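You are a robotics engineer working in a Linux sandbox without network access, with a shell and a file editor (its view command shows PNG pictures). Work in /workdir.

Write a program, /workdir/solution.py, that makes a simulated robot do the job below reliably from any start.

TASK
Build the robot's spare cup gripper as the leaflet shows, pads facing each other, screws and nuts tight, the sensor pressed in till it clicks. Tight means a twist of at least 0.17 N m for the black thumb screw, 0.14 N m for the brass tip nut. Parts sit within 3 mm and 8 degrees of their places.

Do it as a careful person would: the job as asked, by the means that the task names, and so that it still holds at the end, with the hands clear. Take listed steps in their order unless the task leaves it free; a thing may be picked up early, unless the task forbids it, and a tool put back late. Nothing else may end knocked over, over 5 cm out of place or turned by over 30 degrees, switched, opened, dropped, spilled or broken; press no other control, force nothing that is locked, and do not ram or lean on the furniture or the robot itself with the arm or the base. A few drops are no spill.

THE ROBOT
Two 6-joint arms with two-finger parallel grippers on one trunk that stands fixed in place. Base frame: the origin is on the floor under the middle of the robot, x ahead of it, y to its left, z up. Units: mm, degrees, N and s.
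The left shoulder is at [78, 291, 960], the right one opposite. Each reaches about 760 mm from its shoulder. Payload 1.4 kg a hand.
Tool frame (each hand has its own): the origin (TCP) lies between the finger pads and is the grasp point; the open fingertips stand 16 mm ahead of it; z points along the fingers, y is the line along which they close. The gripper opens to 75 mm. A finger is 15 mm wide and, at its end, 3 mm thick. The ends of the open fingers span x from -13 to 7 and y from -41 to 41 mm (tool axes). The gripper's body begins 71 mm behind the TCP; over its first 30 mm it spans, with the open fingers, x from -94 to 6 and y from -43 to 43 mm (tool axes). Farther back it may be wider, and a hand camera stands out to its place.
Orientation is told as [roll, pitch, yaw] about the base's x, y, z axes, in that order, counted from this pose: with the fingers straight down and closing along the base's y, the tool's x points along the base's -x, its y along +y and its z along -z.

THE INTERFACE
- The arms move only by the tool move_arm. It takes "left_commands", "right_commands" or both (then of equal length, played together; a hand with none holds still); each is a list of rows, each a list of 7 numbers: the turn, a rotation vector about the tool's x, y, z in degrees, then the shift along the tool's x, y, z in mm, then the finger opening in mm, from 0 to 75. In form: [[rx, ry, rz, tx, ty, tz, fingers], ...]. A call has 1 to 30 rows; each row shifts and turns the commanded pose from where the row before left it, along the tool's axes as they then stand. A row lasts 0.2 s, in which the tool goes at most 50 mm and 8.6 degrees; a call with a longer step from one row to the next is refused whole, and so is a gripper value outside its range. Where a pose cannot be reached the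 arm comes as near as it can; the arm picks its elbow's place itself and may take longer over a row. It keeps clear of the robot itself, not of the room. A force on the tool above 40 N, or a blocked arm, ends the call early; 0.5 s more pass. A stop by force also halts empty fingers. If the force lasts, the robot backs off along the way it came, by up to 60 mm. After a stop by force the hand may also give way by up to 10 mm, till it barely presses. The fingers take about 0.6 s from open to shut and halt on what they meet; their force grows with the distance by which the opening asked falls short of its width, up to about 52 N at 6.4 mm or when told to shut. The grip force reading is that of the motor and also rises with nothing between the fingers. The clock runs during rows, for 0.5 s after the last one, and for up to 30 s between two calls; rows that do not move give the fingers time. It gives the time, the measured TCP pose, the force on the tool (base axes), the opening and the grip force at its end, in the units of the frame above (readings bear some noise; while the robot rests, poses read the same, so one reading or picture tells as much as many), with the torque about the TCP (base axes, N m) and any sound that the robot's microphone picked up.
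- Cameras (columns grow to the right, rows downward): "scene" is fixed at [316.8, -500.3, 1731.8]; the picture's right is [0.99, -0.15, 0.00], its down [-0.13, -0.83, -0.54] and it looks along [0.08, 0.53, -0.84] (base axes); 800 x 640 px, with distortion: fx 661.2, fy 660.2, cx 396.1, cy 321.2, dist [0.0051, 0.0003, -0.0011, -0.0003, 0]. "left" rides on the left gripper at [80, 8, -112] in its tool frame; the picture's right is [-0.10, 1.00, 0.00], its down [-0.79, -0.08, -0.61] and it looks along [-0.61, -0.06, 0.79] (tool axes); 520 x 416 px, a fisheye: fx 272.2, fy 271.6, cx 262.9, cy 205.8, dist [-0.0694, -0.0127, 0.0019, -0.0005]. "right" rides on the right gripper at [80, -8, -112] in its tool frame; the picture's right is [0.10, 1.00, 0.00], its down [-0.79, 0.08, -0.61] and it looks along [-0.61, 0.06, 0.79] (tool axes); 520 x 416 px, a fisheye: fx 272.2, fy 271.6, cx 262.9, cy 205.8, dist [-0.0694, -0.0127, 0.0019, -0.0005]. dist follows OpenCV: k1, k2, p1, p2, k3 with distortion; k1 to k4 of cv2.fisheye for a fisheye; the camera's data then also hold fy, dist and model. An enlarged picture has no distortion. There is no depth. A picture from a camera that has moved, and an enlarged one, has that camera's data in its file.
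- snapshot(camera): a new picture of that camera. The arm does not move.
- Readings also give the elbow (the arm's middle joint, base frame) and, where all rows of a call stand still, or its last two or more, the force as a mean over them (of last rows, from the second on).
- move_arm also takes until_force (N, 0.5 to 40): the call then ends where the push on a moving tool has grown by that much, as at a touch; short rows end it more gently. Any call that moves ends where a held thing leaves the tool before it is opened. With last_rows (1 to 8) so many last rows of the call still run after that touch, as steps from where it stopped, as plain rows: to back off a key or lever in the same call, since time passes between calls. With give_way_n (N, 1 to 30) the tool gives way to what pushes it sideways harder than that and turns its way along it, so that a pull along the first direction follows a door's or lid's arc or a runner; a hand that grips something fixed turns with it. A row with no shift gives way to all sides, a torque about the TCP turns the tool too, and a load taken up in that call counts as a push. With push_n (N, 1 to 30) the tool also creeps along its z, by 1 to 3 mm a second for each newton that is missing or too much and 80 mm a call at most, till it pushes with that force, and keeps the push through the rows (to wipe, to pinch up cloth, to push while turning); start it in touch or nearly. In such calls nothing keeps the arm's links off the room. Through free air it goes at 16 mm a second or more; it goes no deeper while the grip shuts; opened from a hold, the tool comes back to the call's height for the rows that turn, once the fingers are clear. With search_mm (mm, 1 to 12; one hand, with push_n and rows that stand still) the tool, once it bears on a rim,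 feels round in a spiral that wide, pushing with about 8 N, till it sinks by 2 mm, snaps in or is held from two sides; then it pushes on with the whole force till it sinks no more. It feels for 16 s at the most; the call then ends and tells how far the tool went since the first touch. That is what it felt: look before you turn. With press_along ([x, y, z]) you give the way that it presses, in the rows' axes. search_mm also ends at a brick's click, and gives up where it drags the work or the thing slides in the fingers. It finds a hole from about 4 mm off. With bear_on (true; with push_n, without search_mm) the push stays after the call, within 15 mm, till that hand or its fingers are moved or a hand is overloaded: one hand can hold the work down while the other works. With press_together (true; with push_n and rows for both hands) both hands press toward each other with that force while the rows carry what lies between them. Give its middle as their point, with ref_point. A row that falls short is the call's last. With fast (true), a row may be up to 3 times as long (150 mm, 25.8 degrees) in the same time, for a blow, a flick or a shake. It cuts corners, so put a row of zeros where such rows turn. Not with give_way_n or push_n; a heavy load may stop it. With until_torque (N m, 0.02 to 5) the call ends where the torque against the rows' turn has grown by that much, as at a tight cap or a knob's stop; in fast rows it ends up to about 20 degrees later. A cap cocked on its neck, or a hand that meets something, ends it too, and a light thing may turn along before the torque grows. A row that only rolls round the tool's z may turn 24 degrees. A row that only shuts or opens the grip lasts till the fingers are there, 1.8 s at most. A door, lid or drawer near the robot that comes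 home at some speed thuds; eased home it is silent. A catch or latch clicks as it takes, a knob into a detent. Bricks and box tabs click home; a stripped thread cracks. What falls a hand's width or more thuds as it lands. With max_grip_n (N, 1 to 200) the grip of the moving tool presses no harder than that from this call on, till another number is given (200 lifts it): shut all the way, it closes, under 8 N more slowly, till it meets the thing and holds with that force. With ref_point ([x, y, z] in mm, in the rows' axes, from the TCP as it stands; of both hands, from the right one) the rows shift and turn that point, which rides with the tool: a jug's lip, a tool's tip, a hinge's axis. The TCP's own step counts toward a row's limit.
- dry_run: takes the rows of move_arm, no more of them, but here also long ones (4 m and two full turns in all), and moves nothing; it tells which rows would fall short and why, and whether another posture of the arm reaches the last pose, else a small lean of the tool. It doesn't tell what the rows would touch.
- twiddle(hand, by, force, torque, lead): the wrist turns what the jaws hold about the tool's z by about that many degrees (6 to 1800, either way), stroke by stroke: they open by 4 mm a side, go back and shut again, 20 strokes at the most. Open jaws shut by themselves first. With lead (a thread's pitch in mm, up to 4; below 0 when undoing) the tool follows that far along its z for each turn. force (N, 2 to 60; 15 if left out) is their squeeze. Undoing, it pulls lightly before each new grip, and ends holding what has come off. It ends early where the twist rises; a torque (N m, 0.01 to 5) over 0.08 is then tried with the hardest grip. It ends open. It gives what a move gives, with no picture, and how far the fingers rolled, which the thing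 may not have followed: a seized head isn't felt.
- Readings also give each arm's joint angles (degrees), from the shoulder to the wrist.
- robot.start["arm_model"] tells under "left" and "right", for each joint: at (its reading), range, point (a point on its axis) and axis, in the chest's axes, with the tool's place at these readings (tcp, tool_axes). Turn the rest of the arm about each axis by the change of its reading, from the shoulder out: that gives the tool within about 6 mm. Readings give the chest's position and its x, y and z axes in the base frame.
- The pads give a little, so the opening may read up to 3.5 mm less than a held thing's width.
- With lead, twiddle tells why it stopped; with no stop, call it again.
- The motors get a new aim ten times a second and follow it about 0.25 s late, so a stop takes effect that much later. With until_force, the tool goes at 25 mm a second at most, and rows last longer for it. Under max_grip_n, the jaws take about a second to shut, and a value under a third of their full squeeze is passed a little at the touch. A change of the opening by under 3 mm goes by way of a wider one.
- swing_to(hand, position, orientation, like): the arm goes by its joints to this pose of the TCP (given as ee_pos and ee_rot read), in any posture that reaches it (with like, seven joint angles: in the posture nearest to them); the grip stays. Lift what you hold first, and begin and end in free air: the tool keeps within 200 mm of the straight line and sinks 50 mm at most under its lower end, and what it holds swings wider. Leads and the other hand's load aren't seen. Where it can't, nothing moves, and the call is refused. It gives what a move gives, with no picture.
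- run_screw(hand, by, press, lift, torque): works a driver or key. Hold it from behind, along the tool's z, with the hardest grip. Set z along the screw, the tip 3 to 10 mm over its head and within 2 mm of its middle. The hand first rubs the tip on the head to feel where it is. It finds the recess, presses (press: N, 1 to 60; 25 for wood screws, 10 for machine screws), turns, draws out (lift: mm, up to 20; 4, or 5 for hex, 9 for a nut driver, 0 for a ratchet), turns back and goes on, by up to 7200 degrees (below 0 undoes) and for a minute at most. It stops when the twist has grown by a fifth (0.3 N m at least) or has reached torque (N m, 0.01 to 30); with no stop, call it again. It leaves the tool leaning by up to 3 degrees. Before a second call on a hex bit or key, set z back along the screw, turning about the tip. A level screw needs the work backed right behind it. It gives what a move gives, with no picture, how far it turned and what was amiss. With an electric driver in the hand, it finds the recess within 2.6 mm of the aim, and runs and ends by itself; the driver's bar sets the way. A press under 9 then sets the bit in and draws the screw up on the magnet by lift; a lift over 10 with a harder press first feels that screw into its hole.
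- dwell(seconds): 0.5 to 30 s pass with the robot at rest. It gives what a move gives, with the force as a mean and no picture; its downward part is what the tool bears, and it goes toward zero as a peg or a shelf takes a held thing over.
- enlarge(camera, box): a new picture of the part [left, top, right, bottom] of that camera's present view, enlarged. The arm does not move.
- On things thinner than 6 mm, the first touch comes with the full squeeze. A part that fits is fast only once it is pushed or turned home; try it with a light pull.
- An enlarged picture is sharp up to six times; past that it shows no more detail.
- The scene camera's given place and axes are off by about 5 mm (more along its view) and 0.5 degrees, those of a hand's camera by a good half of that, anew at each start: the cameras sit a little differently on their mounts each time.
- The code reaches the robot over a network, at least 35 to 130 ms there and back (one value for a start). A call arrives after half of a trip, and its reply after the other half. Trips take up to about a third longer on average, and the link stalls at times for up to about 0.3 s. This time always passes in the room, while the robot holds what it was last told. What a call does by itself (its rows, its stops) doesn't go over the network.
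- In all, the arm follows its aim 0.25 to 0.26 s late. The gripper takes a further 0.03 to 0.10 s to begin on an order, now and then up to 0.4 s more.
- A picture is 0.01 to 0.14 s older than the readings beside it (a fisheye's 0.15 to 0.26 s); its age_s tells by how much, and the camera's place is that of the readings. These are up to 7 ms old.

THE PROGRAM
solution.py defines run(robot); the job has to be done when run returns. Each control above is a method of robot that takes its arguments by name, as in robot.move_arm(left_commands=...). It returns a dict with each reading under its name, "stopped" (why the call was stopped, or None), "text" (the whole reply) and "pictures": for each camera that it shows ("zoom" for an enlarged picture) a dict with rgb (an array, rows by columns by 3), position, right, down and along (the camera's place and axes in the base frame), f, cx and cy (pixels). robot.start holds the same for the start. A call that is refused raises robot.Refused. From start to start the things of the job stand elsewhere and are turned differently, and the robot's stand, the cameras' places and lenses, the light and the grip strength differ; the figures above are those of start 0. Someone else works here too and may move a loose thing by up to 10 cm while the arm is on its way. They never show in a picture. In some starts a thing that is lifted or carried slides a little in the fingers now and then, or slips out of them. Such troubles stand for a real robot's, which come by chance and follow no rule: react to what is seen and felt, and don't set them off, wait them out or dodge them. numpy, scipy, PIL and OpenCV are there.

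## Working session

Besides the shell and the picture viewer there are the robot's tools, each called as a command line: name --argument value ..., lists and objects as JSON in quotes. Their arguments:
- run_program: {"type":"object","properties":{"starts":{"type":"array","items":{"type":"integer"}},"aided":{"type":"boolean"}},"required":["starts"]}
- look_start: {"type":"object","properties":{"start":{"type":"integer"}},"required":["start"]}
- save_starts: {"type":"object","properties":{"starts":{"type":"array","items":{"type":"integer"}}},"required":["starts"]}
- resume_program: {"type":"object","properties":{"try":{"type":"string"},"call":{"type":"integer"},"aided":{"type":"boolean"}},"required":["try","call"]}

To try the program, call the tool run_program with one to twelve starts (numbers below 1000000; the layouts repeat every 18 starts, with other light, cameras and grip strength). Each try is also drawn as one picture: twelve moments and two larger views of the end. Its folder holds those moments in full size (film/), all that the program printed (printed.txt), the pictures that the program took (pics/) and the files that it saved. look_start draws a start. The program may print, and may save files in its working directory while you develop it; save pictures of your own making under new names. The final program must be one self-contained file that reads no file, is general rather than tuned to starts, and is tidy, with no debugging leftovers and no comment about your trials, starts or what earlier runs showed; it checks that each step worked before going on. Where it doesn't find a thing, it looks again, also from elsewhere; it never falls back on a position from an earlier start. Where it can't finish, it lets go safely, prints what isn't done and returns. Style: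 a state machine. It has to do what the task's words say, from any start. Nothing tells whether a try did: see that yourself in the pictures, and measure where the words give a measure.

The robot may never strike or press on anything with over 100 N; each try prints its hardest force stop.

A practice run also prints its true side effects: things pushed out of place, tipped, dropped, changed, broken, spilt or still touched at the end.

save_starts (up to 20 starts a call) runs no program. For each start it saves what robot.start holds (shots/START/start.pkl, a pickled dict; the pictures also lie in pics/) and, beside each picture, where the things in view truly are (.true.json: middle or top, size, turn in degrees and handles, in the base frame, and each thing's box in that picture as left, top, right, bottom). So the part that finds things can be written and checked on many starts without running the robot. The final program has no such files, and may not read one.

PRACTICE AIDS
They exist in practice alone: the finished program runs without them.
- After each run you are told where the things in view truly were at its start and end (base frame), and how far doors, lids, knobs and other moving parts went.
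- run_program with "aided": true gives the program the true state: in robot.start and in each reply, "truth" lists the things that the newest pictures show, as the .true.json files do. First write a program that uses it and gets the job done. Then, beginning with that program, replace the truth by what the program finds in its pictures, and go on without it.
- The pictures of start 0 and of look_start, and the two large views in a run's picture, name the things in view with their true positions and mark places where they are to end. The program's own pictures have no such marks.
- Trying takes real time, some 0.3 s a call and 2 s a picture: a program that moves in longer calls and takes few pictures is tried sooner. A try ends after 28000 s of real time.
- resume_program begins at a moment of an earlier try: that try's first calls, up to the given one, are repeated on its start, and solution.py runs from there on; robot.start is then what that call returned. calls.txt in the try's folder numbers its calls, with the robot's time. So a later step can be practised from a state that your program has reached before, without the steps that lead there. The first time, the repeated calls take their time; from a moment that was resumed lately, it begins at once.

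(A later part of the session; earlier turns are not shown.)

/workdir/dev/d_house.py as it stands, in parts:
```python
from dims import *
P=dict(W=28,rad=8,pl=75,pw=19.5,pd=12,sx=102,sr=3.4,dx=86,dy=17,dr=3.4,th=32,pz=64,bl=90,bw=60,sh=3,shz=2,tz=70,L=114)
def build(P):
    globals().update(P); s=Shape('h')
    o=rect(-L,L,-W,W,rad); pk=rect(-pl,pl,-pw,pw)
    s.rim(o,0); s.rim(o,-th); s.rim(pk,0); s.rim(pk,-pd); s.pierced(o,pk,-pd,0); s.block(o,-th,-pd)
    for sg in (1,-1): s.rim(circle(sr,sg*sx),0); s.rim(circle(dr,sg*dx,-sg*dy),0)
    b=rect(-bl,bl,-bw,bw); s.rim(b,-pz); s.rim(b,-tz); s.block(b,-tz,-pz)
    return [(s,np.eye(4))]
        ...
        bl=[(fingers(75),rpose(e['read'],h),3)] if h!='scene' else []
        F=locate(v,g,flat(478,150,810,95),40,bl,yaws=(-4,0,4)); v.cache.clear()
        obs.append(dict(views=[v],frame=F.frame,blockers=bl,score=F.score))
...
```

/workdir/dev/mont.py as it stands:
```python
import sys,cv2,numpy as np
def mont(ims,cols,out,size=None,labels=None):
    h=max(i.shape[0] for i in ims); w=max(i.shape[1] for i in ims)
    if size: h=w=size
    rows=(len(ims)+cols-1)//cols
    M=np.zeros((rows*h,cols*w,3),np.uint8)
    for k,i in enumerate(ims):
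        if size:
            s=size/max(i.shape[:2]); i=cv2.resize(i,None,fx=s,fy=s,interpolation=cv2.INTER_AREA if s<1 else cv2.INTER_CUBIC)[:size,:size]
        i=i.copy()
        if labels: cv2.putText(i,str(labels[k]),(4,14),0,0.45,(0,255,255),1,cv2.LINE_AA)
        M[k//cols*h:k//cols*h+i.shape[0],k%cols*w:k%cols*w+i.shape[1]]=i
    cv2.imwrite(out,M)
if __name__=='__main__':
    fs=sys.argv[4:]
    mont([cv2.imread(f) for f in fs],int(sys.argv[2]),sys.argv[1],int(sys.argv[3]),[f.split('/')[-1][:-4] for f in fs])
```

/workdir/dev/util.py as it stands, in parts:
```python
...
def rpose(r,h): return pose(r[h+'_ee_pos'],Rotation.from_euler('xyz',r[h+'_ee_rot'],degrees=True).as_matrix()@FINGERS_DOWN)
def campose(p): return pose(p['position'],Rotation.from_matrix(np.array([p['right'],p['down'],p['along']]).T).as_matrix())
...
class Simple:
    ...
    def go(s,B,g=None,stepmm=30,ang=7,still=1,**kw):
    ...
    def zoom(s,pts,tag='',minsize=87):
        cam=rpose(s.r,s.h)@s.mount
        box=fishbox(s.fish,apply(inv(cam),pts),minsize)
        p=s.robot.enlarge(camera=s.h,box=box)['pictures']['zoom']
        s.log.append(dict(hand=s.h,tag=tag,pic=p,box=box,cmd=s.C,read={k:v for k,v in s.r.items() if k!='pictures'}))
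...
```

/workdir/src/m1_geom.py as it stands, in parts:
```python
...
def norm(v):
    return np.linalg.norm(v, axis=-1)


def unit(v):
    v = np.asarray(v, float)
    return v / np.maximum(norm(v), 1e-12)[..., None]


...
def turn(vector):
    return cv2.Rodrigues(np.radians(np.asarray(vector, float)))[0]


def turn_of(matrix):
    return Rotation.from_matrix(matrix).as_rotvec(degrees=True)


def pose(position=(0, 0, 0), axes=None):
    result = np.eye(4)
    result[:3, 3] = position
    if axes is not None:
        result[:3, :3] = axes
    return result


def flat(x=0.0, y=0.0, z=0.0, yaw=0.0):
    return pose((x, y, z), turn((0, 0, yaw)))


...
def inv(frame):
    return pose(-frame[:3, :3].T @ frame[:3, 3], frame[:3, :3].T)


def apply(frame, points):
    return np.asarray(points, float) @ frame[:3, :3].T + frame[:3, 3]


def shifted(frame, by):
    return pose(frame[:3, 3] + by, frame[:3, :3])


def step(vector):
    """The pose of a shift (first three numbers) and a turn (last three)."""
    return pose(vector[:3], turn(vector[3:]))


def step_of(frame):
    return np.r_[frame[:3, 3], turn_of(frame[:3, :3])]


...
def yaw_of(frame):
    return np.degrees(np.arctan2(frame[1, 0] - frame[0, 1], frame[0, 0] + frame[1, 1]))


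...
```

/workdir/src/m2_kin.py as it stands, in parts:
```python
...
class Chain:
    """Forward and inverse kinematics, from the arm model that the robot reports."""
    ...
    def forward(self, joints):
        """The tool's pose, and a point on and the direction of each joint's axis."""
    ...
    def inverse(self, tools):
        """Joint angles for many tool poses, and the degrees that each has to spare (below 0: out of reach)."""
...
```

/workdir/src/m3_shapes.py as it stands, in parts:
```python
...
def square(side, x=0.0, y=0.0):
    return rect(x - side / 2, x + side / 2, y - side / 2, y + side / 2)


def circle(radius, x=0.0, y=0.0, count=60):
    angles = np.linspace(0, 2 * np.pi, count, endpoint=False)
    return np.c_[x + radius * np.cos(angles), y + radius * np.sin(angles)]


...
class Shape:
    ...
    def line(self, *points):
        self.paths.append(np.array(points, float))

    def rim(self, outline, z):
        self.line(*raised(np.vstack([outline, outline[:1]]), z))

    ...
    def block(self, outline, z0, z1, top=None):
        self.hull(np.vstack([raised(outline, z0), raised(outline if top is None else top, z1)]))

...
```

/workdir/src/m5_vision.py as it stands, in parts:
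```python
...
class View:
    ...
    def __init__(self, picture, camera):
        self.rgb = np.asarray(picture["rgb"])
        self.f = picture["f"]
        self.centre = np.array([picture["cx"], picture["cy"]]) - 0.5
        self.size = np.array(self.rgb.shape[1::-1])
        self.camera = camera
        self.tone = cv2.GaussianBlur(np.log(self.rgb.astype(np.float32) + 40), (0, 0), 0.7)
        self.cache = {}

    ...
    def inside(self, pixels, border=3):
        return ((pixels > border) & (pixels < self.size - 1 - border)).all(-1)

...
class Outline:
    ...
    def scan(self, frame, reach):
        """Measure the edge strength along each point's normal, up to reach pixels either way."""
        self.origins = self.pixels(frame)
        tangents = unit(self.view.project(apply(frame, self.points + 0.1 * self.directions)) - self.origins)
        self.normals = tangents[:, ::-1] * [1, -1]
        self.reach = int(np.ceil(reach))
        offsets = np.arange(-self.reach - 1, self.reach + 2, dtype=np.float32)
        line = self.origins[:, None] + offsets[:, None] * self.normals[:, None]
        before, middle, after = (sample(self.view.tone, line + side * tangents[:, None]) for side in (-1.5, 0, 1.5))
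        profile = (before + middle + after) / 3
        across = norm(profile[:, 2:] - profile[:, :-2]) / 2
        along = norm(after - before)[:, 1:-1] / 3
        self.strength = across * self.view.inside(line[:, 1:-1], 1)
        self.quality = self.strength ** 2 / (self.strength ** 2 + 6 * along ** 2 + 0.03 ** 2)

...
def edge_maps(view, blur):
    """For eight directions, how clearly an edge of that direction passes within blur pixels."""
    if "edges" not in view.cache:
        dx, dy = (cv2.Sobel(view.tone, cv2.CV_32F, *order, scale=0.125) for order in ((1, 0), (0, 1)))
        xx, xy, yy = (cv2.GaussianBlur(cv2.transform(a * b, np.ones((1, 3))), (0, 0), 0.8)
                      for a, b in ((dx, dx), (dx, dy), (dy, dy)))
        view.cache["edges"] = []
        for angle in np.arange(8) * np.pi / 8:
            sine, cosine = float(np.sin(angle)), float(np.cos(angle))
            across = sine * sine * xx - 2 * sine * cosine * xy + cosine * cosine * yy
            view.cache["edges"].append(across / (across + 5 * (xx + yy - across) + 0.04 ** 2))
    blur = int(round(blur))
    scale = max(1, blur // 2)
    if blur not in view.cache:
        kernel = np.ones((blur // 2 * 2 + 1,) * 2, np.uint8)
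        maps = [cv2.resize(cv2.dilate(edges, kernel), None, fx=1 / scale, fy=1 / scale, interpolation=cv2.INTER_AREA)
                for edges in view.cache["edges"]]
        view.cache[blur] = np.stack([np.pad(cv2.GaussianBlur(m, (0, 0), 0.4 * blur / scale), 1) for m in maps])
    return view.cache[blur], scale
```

View /workdir/view/m.png

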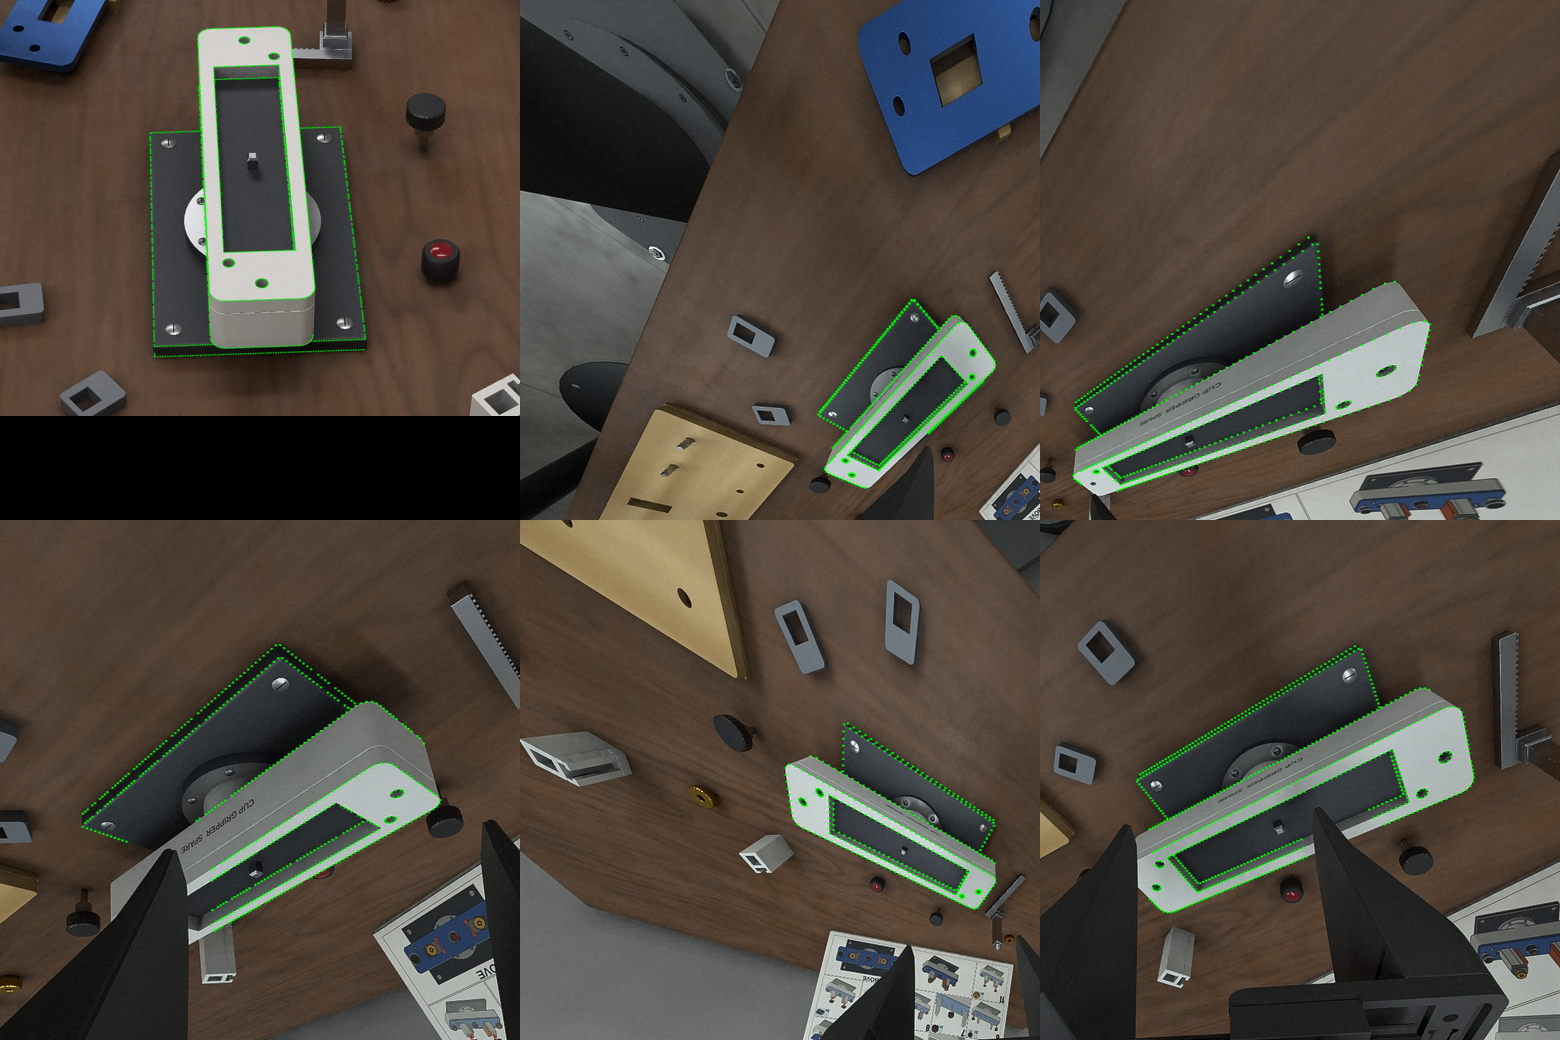

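```bash
cd /workdir; cat > dev/d_cal.py <<'EOF'
from util import *
from scipy.optimize import least_squares
st=pickle.load(open('shots/0/start.pkl','rb'))
def torques(T,pts,ax):
    ms=[(1,(pts[1]+pts[2])/2,1.3),(2,(pts[2]+pts[3])/2,1.0),(3,(pts[3]+pts[4])/2,.45),(4,pts[5],.4),(5,apply(T,[-44,0,-90]),.6)]
    return np.array([sum(ax[j]@np.cross(c-pts[j],[0,0,-9.81*m])/1000 for k,c,m in ms if k>=j) for j in range(6)])
for run in ('005_start0','005_start18'):
    D=pickle.load(open(f'dev/cal_{run}.pkl','rb'))
    print(run,'scene',step_of(D[0][4]))
    H0=flat(*D[0][4][:2,3],810,yaw_of(D[0][4]))
    for h in ('left','right'):
        c=Chain(st['arm_model'][h],np.array([0,0,960.]))
        E=[d for d in D if d[0]==h and d[5]>0.8]
        Q=np.array([c.inverse(rpose(d[1],h))[0][0] for d in E])
        TA=np.array([torques(*c.forward(q)) for q in Q])
        M=[inv(c.forward(q)[0])@d[3] for q,d in zip(Q,E)]
        if h=='left' and run.endswith('t0'):
          for d,q in list(zip(E,Q))[:10]+list(zip(E,Q))[-12:]:
            T=rpose(d[1],h); Tt=H0@inv(d[4])@T
            print(q.round(0),Tt[:3,3]-T[:3,3],turn_of(Tt[:3,:3]@T[:3,:3].T), q-c.inverse(d[2])[0][0])
        for mode in ('off','off+sag','off+sag+play'):
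            def res(x,raw=False):
                H=H0@step(x[:6]); out=[]
                for d,q,ta,m in zip(E,Q,TA,M):
                    dq=x[12:18]+('sag' in mode)*x[18:24]*ta+('play' in mode)*x[24:30]*np.tanh(ta/0.03)
                    Ct=c.forward(q+dq)[0]@m@step(x[6:12])
                    Cm=H@inv(d[4])@d[3]
                    A,B=Ct@inv(m),Cm@inv(m)
                    out.append(np.r_[B[:3,3]-A[:3,3],turn_of(B[:3,:3]@A[:3,:3].T)])
                if raw: return np.array(out)
                return np.r_[(np.array(out)*[1,1,1,4,4,4]).ravel(),x[:6]/[10,10,1,.01,.01,1],x[6:12]/[3,3,3,.4,.4,.4],x[12:]/5]
            r=least_squares(res,np.zeros(30),loss='soft_l1',max_nfev=12)
            print(h,mode,'rms',np.sqrt((res(r.x,True)**2).mean(0)))
        print(r.x.reshape(5,6))
EOF
time python3 dev/d_cal.py
```

```text
005_start0 scene [476.67 165.61 806.52   0.49  -0.47  90.7 ]
[ -6.   4. 128.   6.  91. -38.] [-6.75 13.33  7.16] [ 0.34 -1.43 -1.93] [ 0.03 -0.12  0.15  0.37  0.54  0.31]
[ 10.   2. 118.  41.  89. -74.] [-5.2  11.86  5.31] [-1.32 -1.5  -1.6 ] [-0.34 -0.56  0.64 -0.71 -0.55  0.09]
[ 36.  18.  94.  69. 101.  32.] [-2.21 11.9   2.21] [-1.56 -0.55 -1.29] [ 0.02 -0.21  0.02 -0.13  0.34 -0.41]
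[ 19. -19. 135.  33. 109. -52.] [-6.36  9.93  4.08] [-0.61 -0.61 -1.81] [ 0.19  0.12 -0.08  0.55  0.62  0.69]
[ 31. -21. 138.  20.  97. -68.] [-7.49 10.9   5.74] [-0.02 -1.35 -1.91] [ 0.21  0.05 -0.42  0.85  0.27  0.65]
[ 15. -13. 132.  29.  85.  27.] [-4.44 14.44  5.52] [-0.17 -2.01 -1.99] [ 0.11  0.21 -0.36 -0.14  0.66 -0.34]
[ -1.  29.  72.  65.  86. -11.] [-4.87 14.24  5.08] [-1.03 -2.34 -1.61] [ 0.39 -0.42  0.44 -0.35 -0.13  0.85]
[ 24.  35.  77.  48.  79. -62.] [-2.45 16.38  5.95] [-1.21 -1.35 -1.44] [-0.06 -0.23 -0.08  0.74  0.18  0.53]
[ -2.   9. 113.  26.  77.   0.] [-5.73 16.17  6.26] [ 0.07 -2.15 -1.66] [ 0.01  0.14 -0.13  0.92  0.33 -0.41]
[ 17.  39.  63.  69. 104. -15.] [-4.26 11.86  5.42] [-0.94 -0.92 -1.34] [ 0.04 -0.17  0.12 -0.22 -0.54  0.6 ]
[23. 38. 72. 70. 90. -1.] [-2.45 12.45  2.79] [-1.62 -1.41 -1.47] [-0.04 -0.06 -0.22  0.18  0.2  -0.53]
[23. 39. 71. 71. 90. -1.] [-2.51 12.23  1.96] [-1.59 -1.19 -1.43] [-0.04  0.78 -0.97  1.09  0.21 -0.53]
[23. 39. 71. 71. 90. -1.] [-1.71 14.47  1.73] [-1.58 -1.22 -1.13] [-0.11  0.46 -0.34  0.78  0.21 -0.6 ]
[23. 39. 72. 71. 90.  0.] [-2.73 12.27  1.97] [-1.6  -1.21 -1.34] [ 0.14  0.39 -0.12  0.52  0.19  0.45]
[23. 39. 72. 70. 90.  0.] [-2.4  12.38  1.75] [-1.65 -1.29 -1.39] [ 0.    0.36  0.11 -0.07  0.2   0.21]
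[23. 39. 71. 71. 90.  0.] [-2.32 12.75  2.23] [-1.62 -1.23 -1.31] [ 0.03  0.38 -0.3   0.62  0.2   0.23]
[22. 39. 71. 71. 89. -1.] [-1.99 13.9   2.16] [-1.81 -1.24 -1.14] [-0.18  0.42 -0.42  0.61 -0.79 -0.58]
[23. 39. 71. 71. 90.  0.] [-2.34 12.79  2.27] [-1.56 -1.27 -1.27] [-0.01  0.33 -0.3   0.57  0.3   0.1 ]
[23. 39. 72. 71. 90.  0.] [-2.1  13.01  2.02] [-1.57 -1.12 -1.32] [ 0.02  0.53 -0.25  0.63  0.2   0.12]
[23. 38. 72. 70. 90.  0.] [-2.14 12.31  2.77] [-1.67 -1.47 -1.42] [-0.09 -0.53  0.51 -0.38  0.1   0.02]
[23. 38. 71. 70. 90. -1.] [-2.2  12.2   2.86] [-1.74 -1.39 -1.51] [ 0.06  0.11 -0.35  0.23  0.2  -0.53]
[23. 38. 72. 70. 90.  0.] [-1.87 14.58  2.44] [-1.65 -1.29 -1.02] [-0.07  0.04 -0.17  0.33  0.1   0.34]
left off rms [1.27 1.68 2.66 0.28 0.18 0.21]
left off+sag rms [1.09 1.92 1.75 0.2  0.29 0.21]
left off+sag+play rms [1.02 1.77 1.74 0.26 0.38 0.26]
[[-1.19 -2.4   0.01  0.34 -0.46  0.87]
 [ 0.51  0.04 -0.38 -0.49 -0.19  0.41]
 [-1.71 -1.69  0.63 -0.74 -0.96 -1.82]
 [ 0.    0.21  0.06  0.56  0.01  0.  ]
 [-0.   -1.69  0.63 -0.02  0.19  0.01]]
right off rms [2.16 3.05 3.51 0.39 0.4  0.25]
right off+sag rms [2.34 4.16 3.54 0.63 0.39 0.2 ]
right off+sag+play rms [2.39 4.7  3.72 0.59 0.37 0.21]
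[[-1.81  1.73 -0.41  0.68 -0.19  0.02]
 [ 1.61  1.78  2.08  0.42  0.09  0.03]
 [-0.55  2.42 -0.3   1.46 -1.38  3.84]
 [ 0.   -0.1  -0.64  1.51  0.    0.  ]
 [ 0.    2.42 -0.3   1.46 -0.01  0.01]]
005_start18 scene [489.2  153.89 804.61   0.16  -0.44  90.13]
left off rms [0.72 1.01 0.91 0.28 0.19 0.24]
left off+sag rms [0.72 1.09 0.93 0.27 0.18 0.24]
left off+sag+play rms [0.77 1.09 0.95 0.27 0.19 0.23]
[[-0.16  0.23  0.18  0.    0.03  0.74]
 [ 0.73 -0.04  0.02  0.06 -0.01  0.41]
 [-1.   -0.05 -0.15 -1.16 -1.24 -1.98]
 [ 0.    0.01  0.02  0.26  0.06  0.  ]
 [-0.   -0.05 -0.15  0.11  0.03  0.  ]]
right off rms [2.22 3.15 3.71 0.48 0.43 0.2 ]
right off+sag rms [2.02 3.85 4.6  0.53 0.42 1.06]
right off+sag+play rms [2.4  3.48 3.47 0.71 0.52 0.71]
[[-0.56  0.86 -0.04 -0.45 -0.19 -0.9 ]
 [ 0.07  0.43  0.8   0.01 -0.84  1.19]
 [-1.69  1.58 -0.08  0.61 -0.9   1.78]
 [-0.   -0.1  -0.19  0.59 -0.01  0.  ]
 [ 0.    1.58 -0.08  0.61 -0.1   0.  ]]
real	0m59.958s
user	1m1.688s
sys	0m0.099s
```

```bash
cd /workdir; export OMP_NUM_THREADS=1; python3 - <<'EOF'
import re
s=open('src/m5_vision.py').read()
s=s.replace("self.tone = cv2.GaussianBlur(np.log(self.rgb.astype(np.float32) + 40), (0, 0), 0.7)","self.tone = cv2.GaussianBlur(self.rgb.astype(np.float32), (0, 0), 0.7)")
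s=s.replace("""        across = norm(profile[:, 2:] - profile[:, :-2]) / 2
        along = norm(after - before)[:, 1:-1] / 3
        self.strength = across * self.view.inside(line[:, 1:-1], 1)
        self.quality = self.strength ** 2 / (self.strength ** 2 + 6 * along ** 2 + 0.03 ** 2)""","""        self.strength = norm(profile[:, 2:] - profile[:, :-2]) / 2 * self.view.inside(line[:, 1:-1], 1)
        along = norm(after - before)[:, 1:-1] / 3
        faint = 0.03 * (profile[:, 1:-1].mean(2) + 40)
        self.quality = self.strength ** 2 / (self.strength ** 2 + 6 * along ** 2 + faint ** 2)""")
s=s.replace("cv2.Sobel(view.tone, ","cv2.Sobel(np.log(view.tone + 40), ")
open('src/m5_vision.py','w').write(s)
s=open('dev/d_house.py').read()
s=s.replace("P=dict(W=28,rad=8,pl=75,pw=19.5,pd=12,sx=102,sr=3.4,dx=86,dy=17,dr=3.4,th=32,pz=64,bl=90,bw=60,sh=3,shz=2,tz=70,L=114)","P=dict(W=28,rad=8,pl=78,pw=19.5,pd=9.8,sx=102,sr=3.4,dx=86,dy=17,dr=3.4,th=37,pz=61.5,bl=89.4,bw=59.3,sh=3,shz=2,tz=70,L=114,kx=78,ky=48,kr=4.5,kz=61.5)")
s=s.replace("    b=rect","    for a in (1,-1):\n        for b in (1,-1): s.rim(circle(kr,a*kx,b*ky),-kz)\n    b=rect").replace("flat(478,150,810,95)","flat(482,158,810,91)")
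open('dev/d_house.py','w').write(s)
EOF
python3 dev/d_house.py | grep score
cat > dev/d_cal.py <<'EOF'
from util import *
st=pickle.load(open('shots/0/start.pkl','rb'))
def torques(T,pts,ax):
    ms=[(1,(pts[1]+pts[2])/2,1.3),(2,(pts[2]+pts[3])/2,1.0),(3,(pts[3]+pts[4])/2,.45),(4,pts[5],.4),(5,apply(T,[-44,0,-90]),.6)]
    return np.array([sum(ax[j]@np.cross(c-pts[j],[0,0,-9.81*m])/1000 for k,c,m in ms if k>=j) for j in range(6)])
for run in ('005_start0','005_start18'):
    D=pickle.load(open(f'dev/cal_{run}.pkl','rb'))
    print(run,'scene',step_of(D[0][4]))
    H0=flat(*D[0][4][:2,3],810,yaw_of(D[0][4]))
    for h in ('left','right'):
        c=Chain(st['arm_model'][h],np.array([0,0,960.]))
        E=[d for d in D if d[0]==h and d[5]>0.8]
        Q=np.array([c.inverse(rpose(d[1],h))[0][0] for d in E])
        TA=np.array([torques(*c.forward(q)) for q in Q])
        M=[inv(c.forward(q)[0])@d[3] for q,d in zip(Q,E)]
        def res(x):
            H=H0@step(x[:6]); out=[]
            for d,q,ta,m in zip(E,Q,TA,M):
                dq=x[12:18]+x[18:24]*ta+x[24:30]*np.tanh(ta/0.05)+x[30:36]*(q-Q.mean(0))/60
                Ct=step(x[36:42])@c.forward(q+dq)[0]@m@step(x[6:12])
                out.append(step_of(inv(inv(d[3])@d[4])@inv(Ct)@H))
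            return np.array(out)
        for mode in range(5):
            sig=np.r_[8,8,.5,.01,.01,.5,2.5,2.5,2.5,.3,.3,.3,[2]*6,[.5 if mode>0 else 1e-4]*6,[.3 if mode>1 else 1e-4]*6,[.5 if mode>2 else 1e-4]*6,[[1e-4]*6,[10,10,5,.5,.5,.01]][mode>3]]
            if mode==0:
                x=np.zeros(42)
            for it in range(3 if mode==0 else 1):
                r=res(x); J=np.stack([(res(x+e*1e-2)-r)/1e-2 for e in np.eye(42)],2)
                Wi=np.array([np.linalg.inv(np.linalg.inv(d[6])*1+j[:,12:18]@np.diag(np.square([.15,.05,.05,.1,.15,.15]))@j[:,12:18].T) for d,j in zip(E,J)])
                dx=0*x
                for k in range(5):
                    rr=r+J@dx; chi=np.einsum('ni,nij,nj->n',rr,Wi,rr); w=1/(1+chi/20) if k or it or mode else 1+0*chi
                    A=np.einsum('n,nia,nij,njb->ab',w,J,Wi,J)+np.diag(1/sig**2); b=np.einsum('n,nia,nij,nj->a',w,J,Wi,r)+x/sig**2
                    dx=-np.linalg.solve(A,b)
                x=x+dx
            print(h,mode,'chi',np.median(chi).round(1),'res',np.median(abs(rr),0)*1.48)
            if mode in (2,): print(x.reshape(7,6)[:5]); xx=x
        print(x.reshape(7,6)[5:].ravel())
        if run.endswith('t0'): print(np.array([np.linalg.solve(j[:,12:18],-a) for j,a in zip(J,rr)])[-12:].T)
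EOF
time python3 dev/d_cal.py
```

```text
score 0.89 W=28.05(0.01) rad=8.30(0.09) pl=78.10(0.03) pw=19.45(0.01) pd=9.65(0.03) sx=101.94(0.05) sr=3.32(0.03) dx=85.93(0.05) dy=17.03(0.05) dr=3.09(0.03) th=37.07(0.04) pz=60.98(0.04) bl=89.27(0.02) bw=59.03(0.02) tz=69.52(0.05) kx=77.84(0.04) ky=48.02(0.04) kr=4.13(0.03) kz=59.45(0.05)
score 0.90 W=28.11(0.01) rad=8.24(0.09) pl=77.83(0.03) pw=19.45(0.01) pd=9.74(0.03) sx=101.92(0.05) sr=3.33(0.03) dx=85.91(0.05) dy=17.05(0.05) dr=3.11(0.03) th=37.15(0.04) pz=61.04(0.04) bl=89.33(0.03) bw=59.22(0.02) tz=69.81(0.05) kx=77.88(0.04) ky=47.95(0.04) kr=4.28(0.03) kz=59.50(0.06)
score 0.89 W=28.06(0.01) rad=8.14(0.08) pl=77.92(0.03) pw=19.53(0.01) pd=9.78(0.03) sx=101.97(0.04) sr=3.41(0.03) dx=85.96(0.05) dy=17.05(0.05) dr=3.19(0.03) th=37.19(0.03) pz=61.04(0.03) bl=89.30(0.03) bw=59.23(0.02) tz=69.95(0.04) kx=77.97(0.04) ky=47.97(0.04) kr=4.27(0.03) kz=59.52(0.06)
005_start0 scene [476.72 165.9  806.09   0.47  -0.48  90.69]
left 0 chi 4.8 res [1.57 0.57 0.71 0.18 0.3  0.2 ]
left 1 chi 4.4 res [1.37 0.74 0.72 0.19 0.31 0.21]
left 2 chi 4.5 res [1.49 0.61 0.7  0.17 0.31 0.19]
[[-10.7   -8.66  -0.22   0.01   0.01   0.15]
 [  0.07   1.2   -0.05  -0.58   0.01   0.08]
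 [ -1.13  -0.98   0.39  -1.17  -1.33  -2.31]
 [  0.     0.06  -0.03   0.42   0.29   0.  ]
 [  0.    -0.02   0.01   0.14   0.06   0.  ]]
left 3 chi 3.4 res [1.24 0.58 0.69 0.14 0.33 0.16]
left 4 chi 1.9 res [1.24 0.48 0.57 0.12 0.14 0.15]
[-0.23 -0.02 -0.1  -0.12 -0.35 -0.12  4.92  7.89 -1.77  0.12 -1.01  0.  ]
[[ 0.23  0.26 -0.08  0.26  0.23  0.18 -0.07  0.19  0.13  0.22  0.21 -0.11]
 [-0.22  0.02 -0.02 -0.05 -0.07 -0.02 -0.08 -0.05  0.14 -0.2  -0.17 -0.16]
 [ 0.26  0.06  0.17  0.18  0.26  0.07  0.18  0.1  -0.13  0.23  0.15  0.25]
 [-0.21 -0.03 -0.12 -0.09 -0.25 -0.03 -0.11 -0.05  0.14 -0.28 -0.18 -0.15]
 [ 0.15  0.15  0.16  0.14  0.12  0.13 -0.09  0.2   0.14  0.11  0.04  0.09]
 [ 0.01  0.04  0.    0.15  0.08  0.09  0.    0.15  0.03  0.05 -0.06  0.1 ]]
right 0 chi 9.9 res [1.87 1.5  1.81 0.35 0.33 0.21]
right 1 chi 8.3 res [1.66 1.3  1.29 0.37 0.22 0.23]
right 2 chi 8.4 res [1.59 1.17 1.33 0.35 0.23 0.22]
[[-8.98 12.75  0.49  0.01 -0.01 -0.14]
 [ 3.63 -0.05  3.68 -0.02 -0.01 -0.03]
 [ 0.02  0.11  0.61  2.8  -0.79  4.34]
 [ 0.    0.07 -0.14  0.91  0.    0.  ]
 [ 0.    0.    0.01  0.06  0.06  0.01]]
right 3 chi 6.8 res [1.57 1.36 1.44 0.35 0.24 0.24]
right 4 chi 3.9 res [1.56 1.09 0.76 0.3  0.19 0.2 ]
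[-0.27  0.65  0.09  0.16 -0.19 -0.21 17.67  0.65 -5.22 -0.51 -0.95  0.  ]
[[   0.27    0.24    0.25   -0.07   -0.01   -0.07    0.2     0.01   -0.05    0.18   -0.08    0.23]
 [-126.93   -0.13   -0.49   -0.41   -0.44   -0.48   -0.16   -0.24   -0.01   -0.02   -0.      0.15]
 [ 259.45    0.23    1.11    0.96    1.13    0.83    0.44    0.7    -2.52    0.01    0.01   -0.15]
 [-132.85   -0.02   -0.68   -0.61   -0.72   -0.51   -0.27   -0.44    0.05   -0.19   -0.11    0.02]
 [   0.32    0.25    0.3     0.24    0.3     0.27    0.46   -0.08    0.08    0.24    0.15    0.09]
 [  -0.07   -0.06    0.     -0.05   -0.02   -0.04    0.09   -0.1    -0.13    0.      0.22   -0.14]]
005_start18 scene [489.22 154.24 804.29   0.14  -0.47  90.12]
left 0 chi 5.4 res [1.64 0.89 0.94 0.24 0.26 0.28]
left 1 chi 4.6 res [1.54 0.83 0.84 0.2  0.26 0.26]
left 2 chi 4.6 res [1.61 0.77 0.81 0.19 0.26 0.25]
[[-3.57  3.19 -0.28  0.01  0.01  0.1 ]
 [ 0.67 -0.56  0.38  0.01  0.13  0.14]
 [-0.5  -0.73  0.44 -1.19 -1.29 -2.47]
 [ 0.    0.05 -0.06  0.44  0.28  0.  ]
 [ 0.   -0.02  0.01  0.15  0.07  0.  ]]
left 3 chi 4.3 res [1.46 0.85 0.86 0.14 0.27 0.15]
left 4 chi 2.6 res [1.4  0.63 0.66 0.17 0.15 0.15]
[-0.22  0.25 -0.08 -0.34 -0.42 -0.15 11.77  3.6  -1.99  0.14 -0.97 -0.  ]
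right 0 chi 9.0 res [2.23 1.46 2.11 0.29 0.25 0.22]
right 1 chi 8.8 res [1.57 1.38 1.94 0.31 0.21 0.2 ]
right 2 chi 8.7 res [1.59 1.26 1.81 0.33 0.2  0.21]
[[-1.89 16.9   0.25  0.01 -0.01 -0.41]
 [-1.19 -2.07  3.19 -0.35 -0.16  0.04]
 [-0.84  0.14  0.08  2.78 -0.85  4.23]
 [ 0.    0.06 -0.02  0.68 -0.08  0.  ]
 [ 0.    0.    0.    0.06  0.1   0.01]]
right 3 chi 7.4 res [1.36 1.3  1.67 0.32 0.22 0.19]
right 4 chi 4.6 res [1.2  1.17 0.66 0.25 0.17 0.18]
[-0.21  0.49  0.06  0.07 -0.08 -0.17 21.46 -3.94 -3.7  -0.45 -1.01  0.  ]
real	0m17.314s
user	0m17.262s
sys	0m0.048s
```

```bash
cd /workdir
cat >> src/m2_kin.py <<'EOF'


class Calibration:
    """Learns where the hand camera truly is at given joint readings, from sightings of the housing.

    Unknowns: a small misplacement before and after each joint, and each joint's offset, sag and gain.
    """

    MASSES = np.array([1.3, 1.0, 0.45, 0.4, 0.6])
    MIDDLE = np.array([0.0, 30, 80, 50, 90, 0])
    PLAY = np.array([0.17, 0.06, 0.06, 0.12, 0.15, 0.15])
    SPREAD = np.r_[[12, 12, 6, 0.8, 0.8, 1.0], np.tile([0.8, 0.8, 0.8, 0.35, 0.35, 0.35], 5),
                   [3, 3, 3, 0.5, 0.5, 0.5], [1.5, 1.5, 1.5, 3, 3, 3], [0.01, 0.1, 0.2, 0.5, 0.5, 0.5], [0.2] * 6]

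    def __init__(self, chain, mount):
        self.chain, self.mount = chain, mount
        self.errors = np.zeros(len(self.SPREAD))
        self.doubt = np.diag(self.SPREAD ** 2)
        self.sightings = []

    def loads(self, joints):
        tool, points, axes = self.chain.forward(joints)
        centres = np.vstack([(points[1:4] + points[2:5]) / 2, points[5], apply(tool, (-44, 0, -90))])
        levers = centres[None] - points[:, None]
        moments = (axes[:, None, 1] * levers[..., 0] - axes[:, None, 0] * levers[..., 1]) * self.MASSES * 9.81e-3
        return np.triu(moments, -1).sum(1)

    def camera(self, joints, with_jacobian=False):
        chain, loads, travel = self.chain, self.loads(joints), (joints - self.MIDDLE) / 60
        links, (offset, sag, gain) = self.errors[:42].reshape(7, 6), self.errors[42:].reshape(3, 6)
        angles = joints - chain.zero + offset + sag * loads + gain * travel
        end = chain.tool @ self.mount
        legs = np.diff(np.vstack([np.zeros(3), chain.points, end[:3, 3]]), axis=0)
        frames, carried = [], np.eye(4)
        for k in range(7):
            carried = carried @ pose(legs[k] + links[k, :3], turn(links[k, 3:]))
            frames.append(carried)
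            carried = carried @ pose(axes=turn(chain.axes[k] * angles[k]) if k < 6 else end[:3, :3])
        if not with_jacobian:
            return carried
        blocks = [carry_step(inv(carried) @ frame) for frame in frames]
        turns = np.stack([block[:, 3:] @ axis for block, axis in zip(blocks, chain.axes)], 1)
        return carried, np.hstack(blocks + [turns, turns * loads, turns * travel])

    def uncertainty(self, joints):
        """The covariance of a step of the predicted camera."""
        jacobian = self.camera(joints, True)[1]
        play = jacobian[:, 42:48] * self.PLAY
        return jacobian @ self.doubt @ jacobian.T + play @ play.T

    def learn(self, joints, camera, covariance):
        self.sightings = [old for old in self.sightings if np.abs(old["joints"] - joints).max() > 6]
        self.sightings.append({"joints": joints, "camera": camera, "covariance": covariance})
        young = len(self.sightings) < 25
        for _ in range(3 if young else 1):
            for sighting in self.sightings if young else self.sightings[-1:]:
                predicted, jacobian = self.camera(sighting["joints"], True)
                play = jacobian[:, 42:48] * self.PLAY
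                sighting.update(jacobian=jacobian, weight=np.linalg.inv(sighting["covariance"] + play @ play.T),
                                target=step_of(inv(predicted) @ sighting["camera"]) + jacobian @ self.errors)
            jacobians, weights, targets = (np.array([sighting[key] for sighting in self.sightings])
                                           for key in ("jacobian", "weight", "target"))
            trust = np.ones(len(targets))
            for _ in range(4):
                weighted = (weights @ jacobians * trust[:, None, None]).reshape(-1, len(self.errors))
                self.doubt = np.linalg.inv(weighted.T @ jacobians.reshape(weighted.shape) + np.diag(self.SPREAD ** -2.0))
                self.errors = self.doubt @ weighted.T @ targets.ravel()
                misses = targets - jacobians @ self.errors
                trust = 1 / (1 + np.einsum("ni,nij,nj->n", misses, weights, misses) / 25)
EOF
cat >> src/m1_geom.py <<'EOF'


def carry_step(frame):
    """The matrix that tells a step of this frame as a step of the frame it is given in."""
    axes = frame[:3, :3]
    return np.block([[axes, np.radians(np.cross(frame[:3, 3], axes.T).T)], [np.zeros((3, 3)), axes]])


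def grid(*axes):
    return np.array(list(itertools.product(*axes)), float)


def span(reach, pitch):
    count = int(np.ceil(reach / pitch))
    return np.linspace(-reach, reach, 2 * count + 1)
EOF
cat > dev/d_cal2.py <<'EOF'
from util import *
st=pickle.load(open('shots/0/start.pkl','rb'))
for run in ('005_start0','005_start18'):
    D=pickle.load(open(f'dev/cal_{run}.pkl','rb'))
    H0=flat(*D[0][4][:2,3],810,yaw_of(D[0][4])); out={}
    for h in ('left','right'):
        c=Chain(st['arm_model'][h],np.array([0,0,960.]))
        E=[d for d in D if d[0]==h and d[5]>0.8]
        cal=Calibration(c,inv(rpose(st,h))@campose(st['pictures'][h])); errs=[]; t=time.time()
        for d in E:
            q=np.array(d[1][h+'_joint angles'])[c.MOVING]
            cam=H0@inv(d[4])@d[3]; A=carry_step(inv(d[3])@d[4])
            errs.append(step_of(inv(inv(d[3])@d[4])@inv(cal.camera(q))@H0))
            cal.learn(q,cam,A@np.linalg.inv(d[6])@A.T*1.0)
        errs=np.array(errs)
        print(run,h,(time.time()-t)/len(E)); 
        for a,b in ((1,4),(4,8),(8,16),(16,30),(30,60)): print(a,b,np.median(abs(errs[a:b]),0)*1.48)
        print(cal.errors.reshape(-1,6).T); out[h]=cal
    pickle.dump((H0,out),open(f'dev/calobj_{run}.pkl','wb'))
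EOF
OMP_NUM_THREADS=1 python3 dev/d_cal2.py
```

```text
005_start0 left 0.03574490121432713
1 4 [1.18 1.27 0.83 0.19 0.46 0.22]
4 8 [2.17 0.5  1.4  0.2  0.22 0.09]
8 16 [1.06 0.84 1.26 0.12 0.28 0.18]
16 30 [1.54 0.64 0.53 0.16 0.12 0.18]
30 60 [1.18 0.81 0.88 0.14 0.13 0.21]
[[-7.79 -0.37 -0.01 -0.22 -0.04 -0.04  1.44 -0.71  0.   -0.07]
 [11.33 -0.11 -0.11 -0.11 -0.11  0.23  0.34  0.04  0.04  0.02]
 [-1.9  -0.03  0.1  -0.08  0.23  0.16  2.29  0.17  0.   -0.04]
 [ 0.15  0.13 -0.06 -0.06 -0.02 -0.05 -0.05 -1.17  0.43 -0.02]
 [-0.94  0.    0.01 -0.02  0.01  0.14 -0.54 -1.68  0.66 -0.19]
 [ 0.31  0.04  0.04  0.05 -0.1  -0.03 -0.03 -2.24  0.   -0.09]]
005_start0 right 0.026650800937559546
1 4 [6.73 1.71 4.76 0.57 0.17 0.32]
4 8 [0.76 0.95 2.97 0.13 0.18 0.26]
8 16 [1.4  1.26 1.22 0.33 0.24 0.18]
16 30 [1.6  1.6  1.46 0.37 0.18 0.28]
30 60 [1.19 1.34 2.32 0.24 0.23 0.18]
[[16.42 -0.19  0.   -0.01 -0.03 -0.03  1.99  0.26  0.   -0.08]
 [ 5.88  0.09  0.08  0.08  0.09 -0.25  4.34  0.48  0.02  0.13]
 [-0.73 -0.01 -0.4   0.01 -0.14 -0.21 -2.87  0.48 -0.08  0.06]
 [-0.59  0.09  0.05  0.03  0.02  0.05  0.04  2.82  0.61  0.01]
 [-0.88  0.03  0.03  0.04  0.01  0.19 -0.11 -1.26  0.52 -0.16]
 [ 0.12  0.   -0.03  0.21  0.27 -0.07  0.11  5.17  0.   -0.19]]
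005_start18 left 0.018213225262505666
1 4 [2.91 4.23 2.3  0.34 0.47 0.18]
4 8 [2.59 0.56 1.43 0.12 0.35 0.21]
8 16 [1.6  1.13 1.75 0.27 0.2  0.19]
16 30 [1.55 0.87 0.75 0.28 0.17 0.23]
30 60 [1.19 1.01 0.97 0.21 0.13 0.21]
[[ 6.04 -0.32  0.02 -0.43 -0.17 -0.17  0.27 -0.23  0.   -0.06]
 [ 3.82  0.02  0.03  0.03  0.03  0.05  1.07  0.33  0.03  0.04]
 [-0.92 -0.02  0.09 -0.13  0.19  0.03  0.46 -0.01  0.03 -0.05]
 [ 0.12  0.03 -0.13 -0.02 -0.02 -0.03  0.11 -1.24  0.4  -0.11]
 [-0.99  0.02 -0.   -0.02 -0.03  0.16  0.01 -1.6   0.66 -0.19]
 [ 0.1   0.01  0.09  0.14 -0.15 -0.03 -0.   -2.37  0.   -0.12]]
005_start18 right 0.026669901770514412
1 4 [4.11 1.32 5.93 0.25 0.29 0.34]
4 8 [0.18 0.15 1.81 0.22 0.14 0.22]
8 16 [1.28 1.34 0.96 0.29 0.2  0.15]
16 30 [1.2  2.12 1.38 0.24 0.22 0.2 ]
30 60 [0.87 1.63 2.09 0.29 0.17 0.11]
[[24.36  0.11  0.02  0.05 -0.21 -0.21  0.42 -0.12  0.   -0.02]
 [-2.29  0.22  0.22  0.22  0.22 -0.66 -0.39  0.51  0.03  0.04]
 [ 0.36  0.01 -0.2   0.05 -0.36 -0.29 -4.07  0.11  0.    0.05]
 [-0.63  0.1   0.06  0.07  0.02  0.1  -0.03  2.83  0.61  0.02]
 [-0.98  0.03  0.01  0.04 -0.06  0.12 -0.47 -1.3   0.52 -0.16]
 [-0.05 -0.02 -0.05  0.14  0.31 -0.07 -0.16  4.93  0.   -0.14]]
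```

```bash
cd /workdir; rm runs/005_start18/log.pkl; cat > solution.py <<'EOF'
import sys; sys.path.insert(0,'/workdir/dev')
from dims import *
def run(robot):
    log=[]; rng=np.random.default_rng(1)
    H,cals=pickle.load(open('/workdir/dev/calobj_005_start0.pkl','rb'))
    arms={h:Simple(robot,h,log) for h in ('left','right')}
    T=robot.start['truth']; off=np.array([0,8,0.])
    things=[(t['name'],np.array(t['centre'])+off,np.hypot(*t['size'][:2])/2,t['foot_top_z'][1]) for t in T]+[('h',np.array([478,160+y,780]),45,810) for y in (-90,-30,30,90)]
    hull=np.array([[0,y,16] for y in(-41,0,41)]+[[x,y,-71] for x in(-94,-45,6) for y in (-55,0,55)]+[[80,0,-95],[100,0,-112],[40,0,-110]])
    def scene(p,r):
        s=robot.start['pictures']['scene']; px=apply(inv(campose(s)),p); r=r*s['f']/px[2]; px=px[:2]/px[2]*s['f']+[s['cx'],s['cy']]
        return robot.enlarge(camera='scene',box=[int(v) for v in np.clip(np.r_[px-r,px+r],0,[800,640]*2)])['pictures']['zoom']
    for h,a in arms.items():
        a.go(a.tool([250,560 if h=='left' else -560,960]))
    for h,a in arms.items():
        cal=cals[h]
        def toread(W):
            R=W
            for i in range(3):
                q=a.chain.inverse(R)[0][0]; R=R@inv(cal.camera(q)@inv(a.mount))@W
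            return R
        for k in ([0,1,2,7,6,12,13,16] if h=='left' else [3,9,10,5,14,15,11]):
            name,c,rad,top=things[k]
            if k==16: c=H[:3,3]-[0,0,5]; rad=8; top=812
            C=[]
            for i in range(5000):
                W=a.tool(c,rng.uniform(-15,40),rng.uniform(-110,110),rng.uniform(-25,25))
                d=rng.uniform(130,190)+(60 if rad>60 else 0)
                l=apply(a.mount,unit([rng.uniform(-.1,.1),rng.uniform(-.6,-.05),1])*d)
                W[:3,3]=c-W[:3,:3]@l; P=apply(W,hull)
                if P[:,2].min()<765 or (P[:,0]>625+(P[:,2]-740)*.35).any(): continue
                if any(((norm(P[:,:2]-cc[:2])<r+25)&(P[:,2]<tp+15)).any() for _,cc,r,tp in things): continue
                if a.chain.inverse([W,shifted(W,[0,0,max(0,900-W[2,3])])])[1].min()<8: continue
                C.append((W,unit((W@a.mount)[:3,3]-c)))
            if not C: print('none',name); continue
            dirs=np.array([c_[1] for c_ in C]); sel=[int(dirs[:,2].argmax())]
            for i in range(4 if rad<60 else 2): sel.append(int((dirs@dirs[sel].T).max(1).argmin()))
            for i in sel:
                R=toread(C[i][0]); U=shifted(R,[0,0,max(0,900-R[2,3])])
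                q0,q1=a.chain.inverse([a.C,U])[0]
                for t in (.33,.66): 
                    M=a.chain.forward(q0+(q1-q0)*t)[0]; a.go(M,still=0,stepmm=45,ang=8)
                a.go(U,still=0); a.go(R,still=2)
                q=np.array(a.r[h+'_joint angles'])[Chain.MOVING]; cam=cal.camera(q); back=rpose(a.r,h)@a.mount@inv(cam)
                r=np.hypot(rad,top-c[2])+6
                a.zoom(apply(back,c+r*np.array([[1,1],[-1,-1],[1,-1],[-1,1]])@cam[:3,:2].T),(name,k)); log[-1]['cam']=cam
                a.go(U,still=0)
        a.go(a.tool([400,100 if h=='left' else -100,930],10))
        a.go(toread(a.tool(H[:3,3]+[-5,90 if h=='left' else -90,40],0 if h=='left' else 22)))
        for g in (75,50,24,10,0):
            a.go(a.C,g,still=4); print(h,g,a.r[h+'_opening'])
            W=rpose(a.r,h)
            a.zoom(apply(W,[[x,y,z] for x in(-10,10) for y in(-g/2-15,g/2+15) for z in (20,-25)]),'fing')
            if g in(75,24): a.zoom(apply(W,[[x,y,z] for x in(-10,10) for y in(-g/2-35,g/2+35) for z in (20,-72)]),'fingw')
        if h=='left':
            base=toread(a.tool(H[:3,3]+[-14,90,22]))
            a.go(base,still=2)
            for dz in list(range(0,16))+[12,8,4,0]:
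                r=a.go(shifted(base,[0,0,-dz]),still=2); print(dz,rpose(r,h)[:3,3]-base[:3,3],r[h+'_ee_rot'],r[h+'_force'],r[h+'_wrist_torque'])
                if r[h+'_force'][2]>22: break
            a.go(base)
        a.go(shifted(a.C,[0,0,50]),75)
        for roll in (-100,-50,0,50,100):
            a.go(a.tool([430,0 if h=='left' else -50,880],0,roll),still=2)
            q=np.array(a.r[h+'_joint angles'])[Chain.MOVING]; W=cal.camera(q)@inv(a.mount)
            if h=='left':
                for c,r in (([-20,0,-110],170),([-10,0,-25],60)): log.append(dict(hand='scene',tag='grip',tool=W,pic=scene(apply(W,c),r)))
        a.go(a.tool([400,0,940])); a.go(a.tool([250,560 if h=='left' else -560,960]))
    pickle.dump((robot.start,log),open('log.pkl','wb'))
EOF
```

```text
(no output)
```

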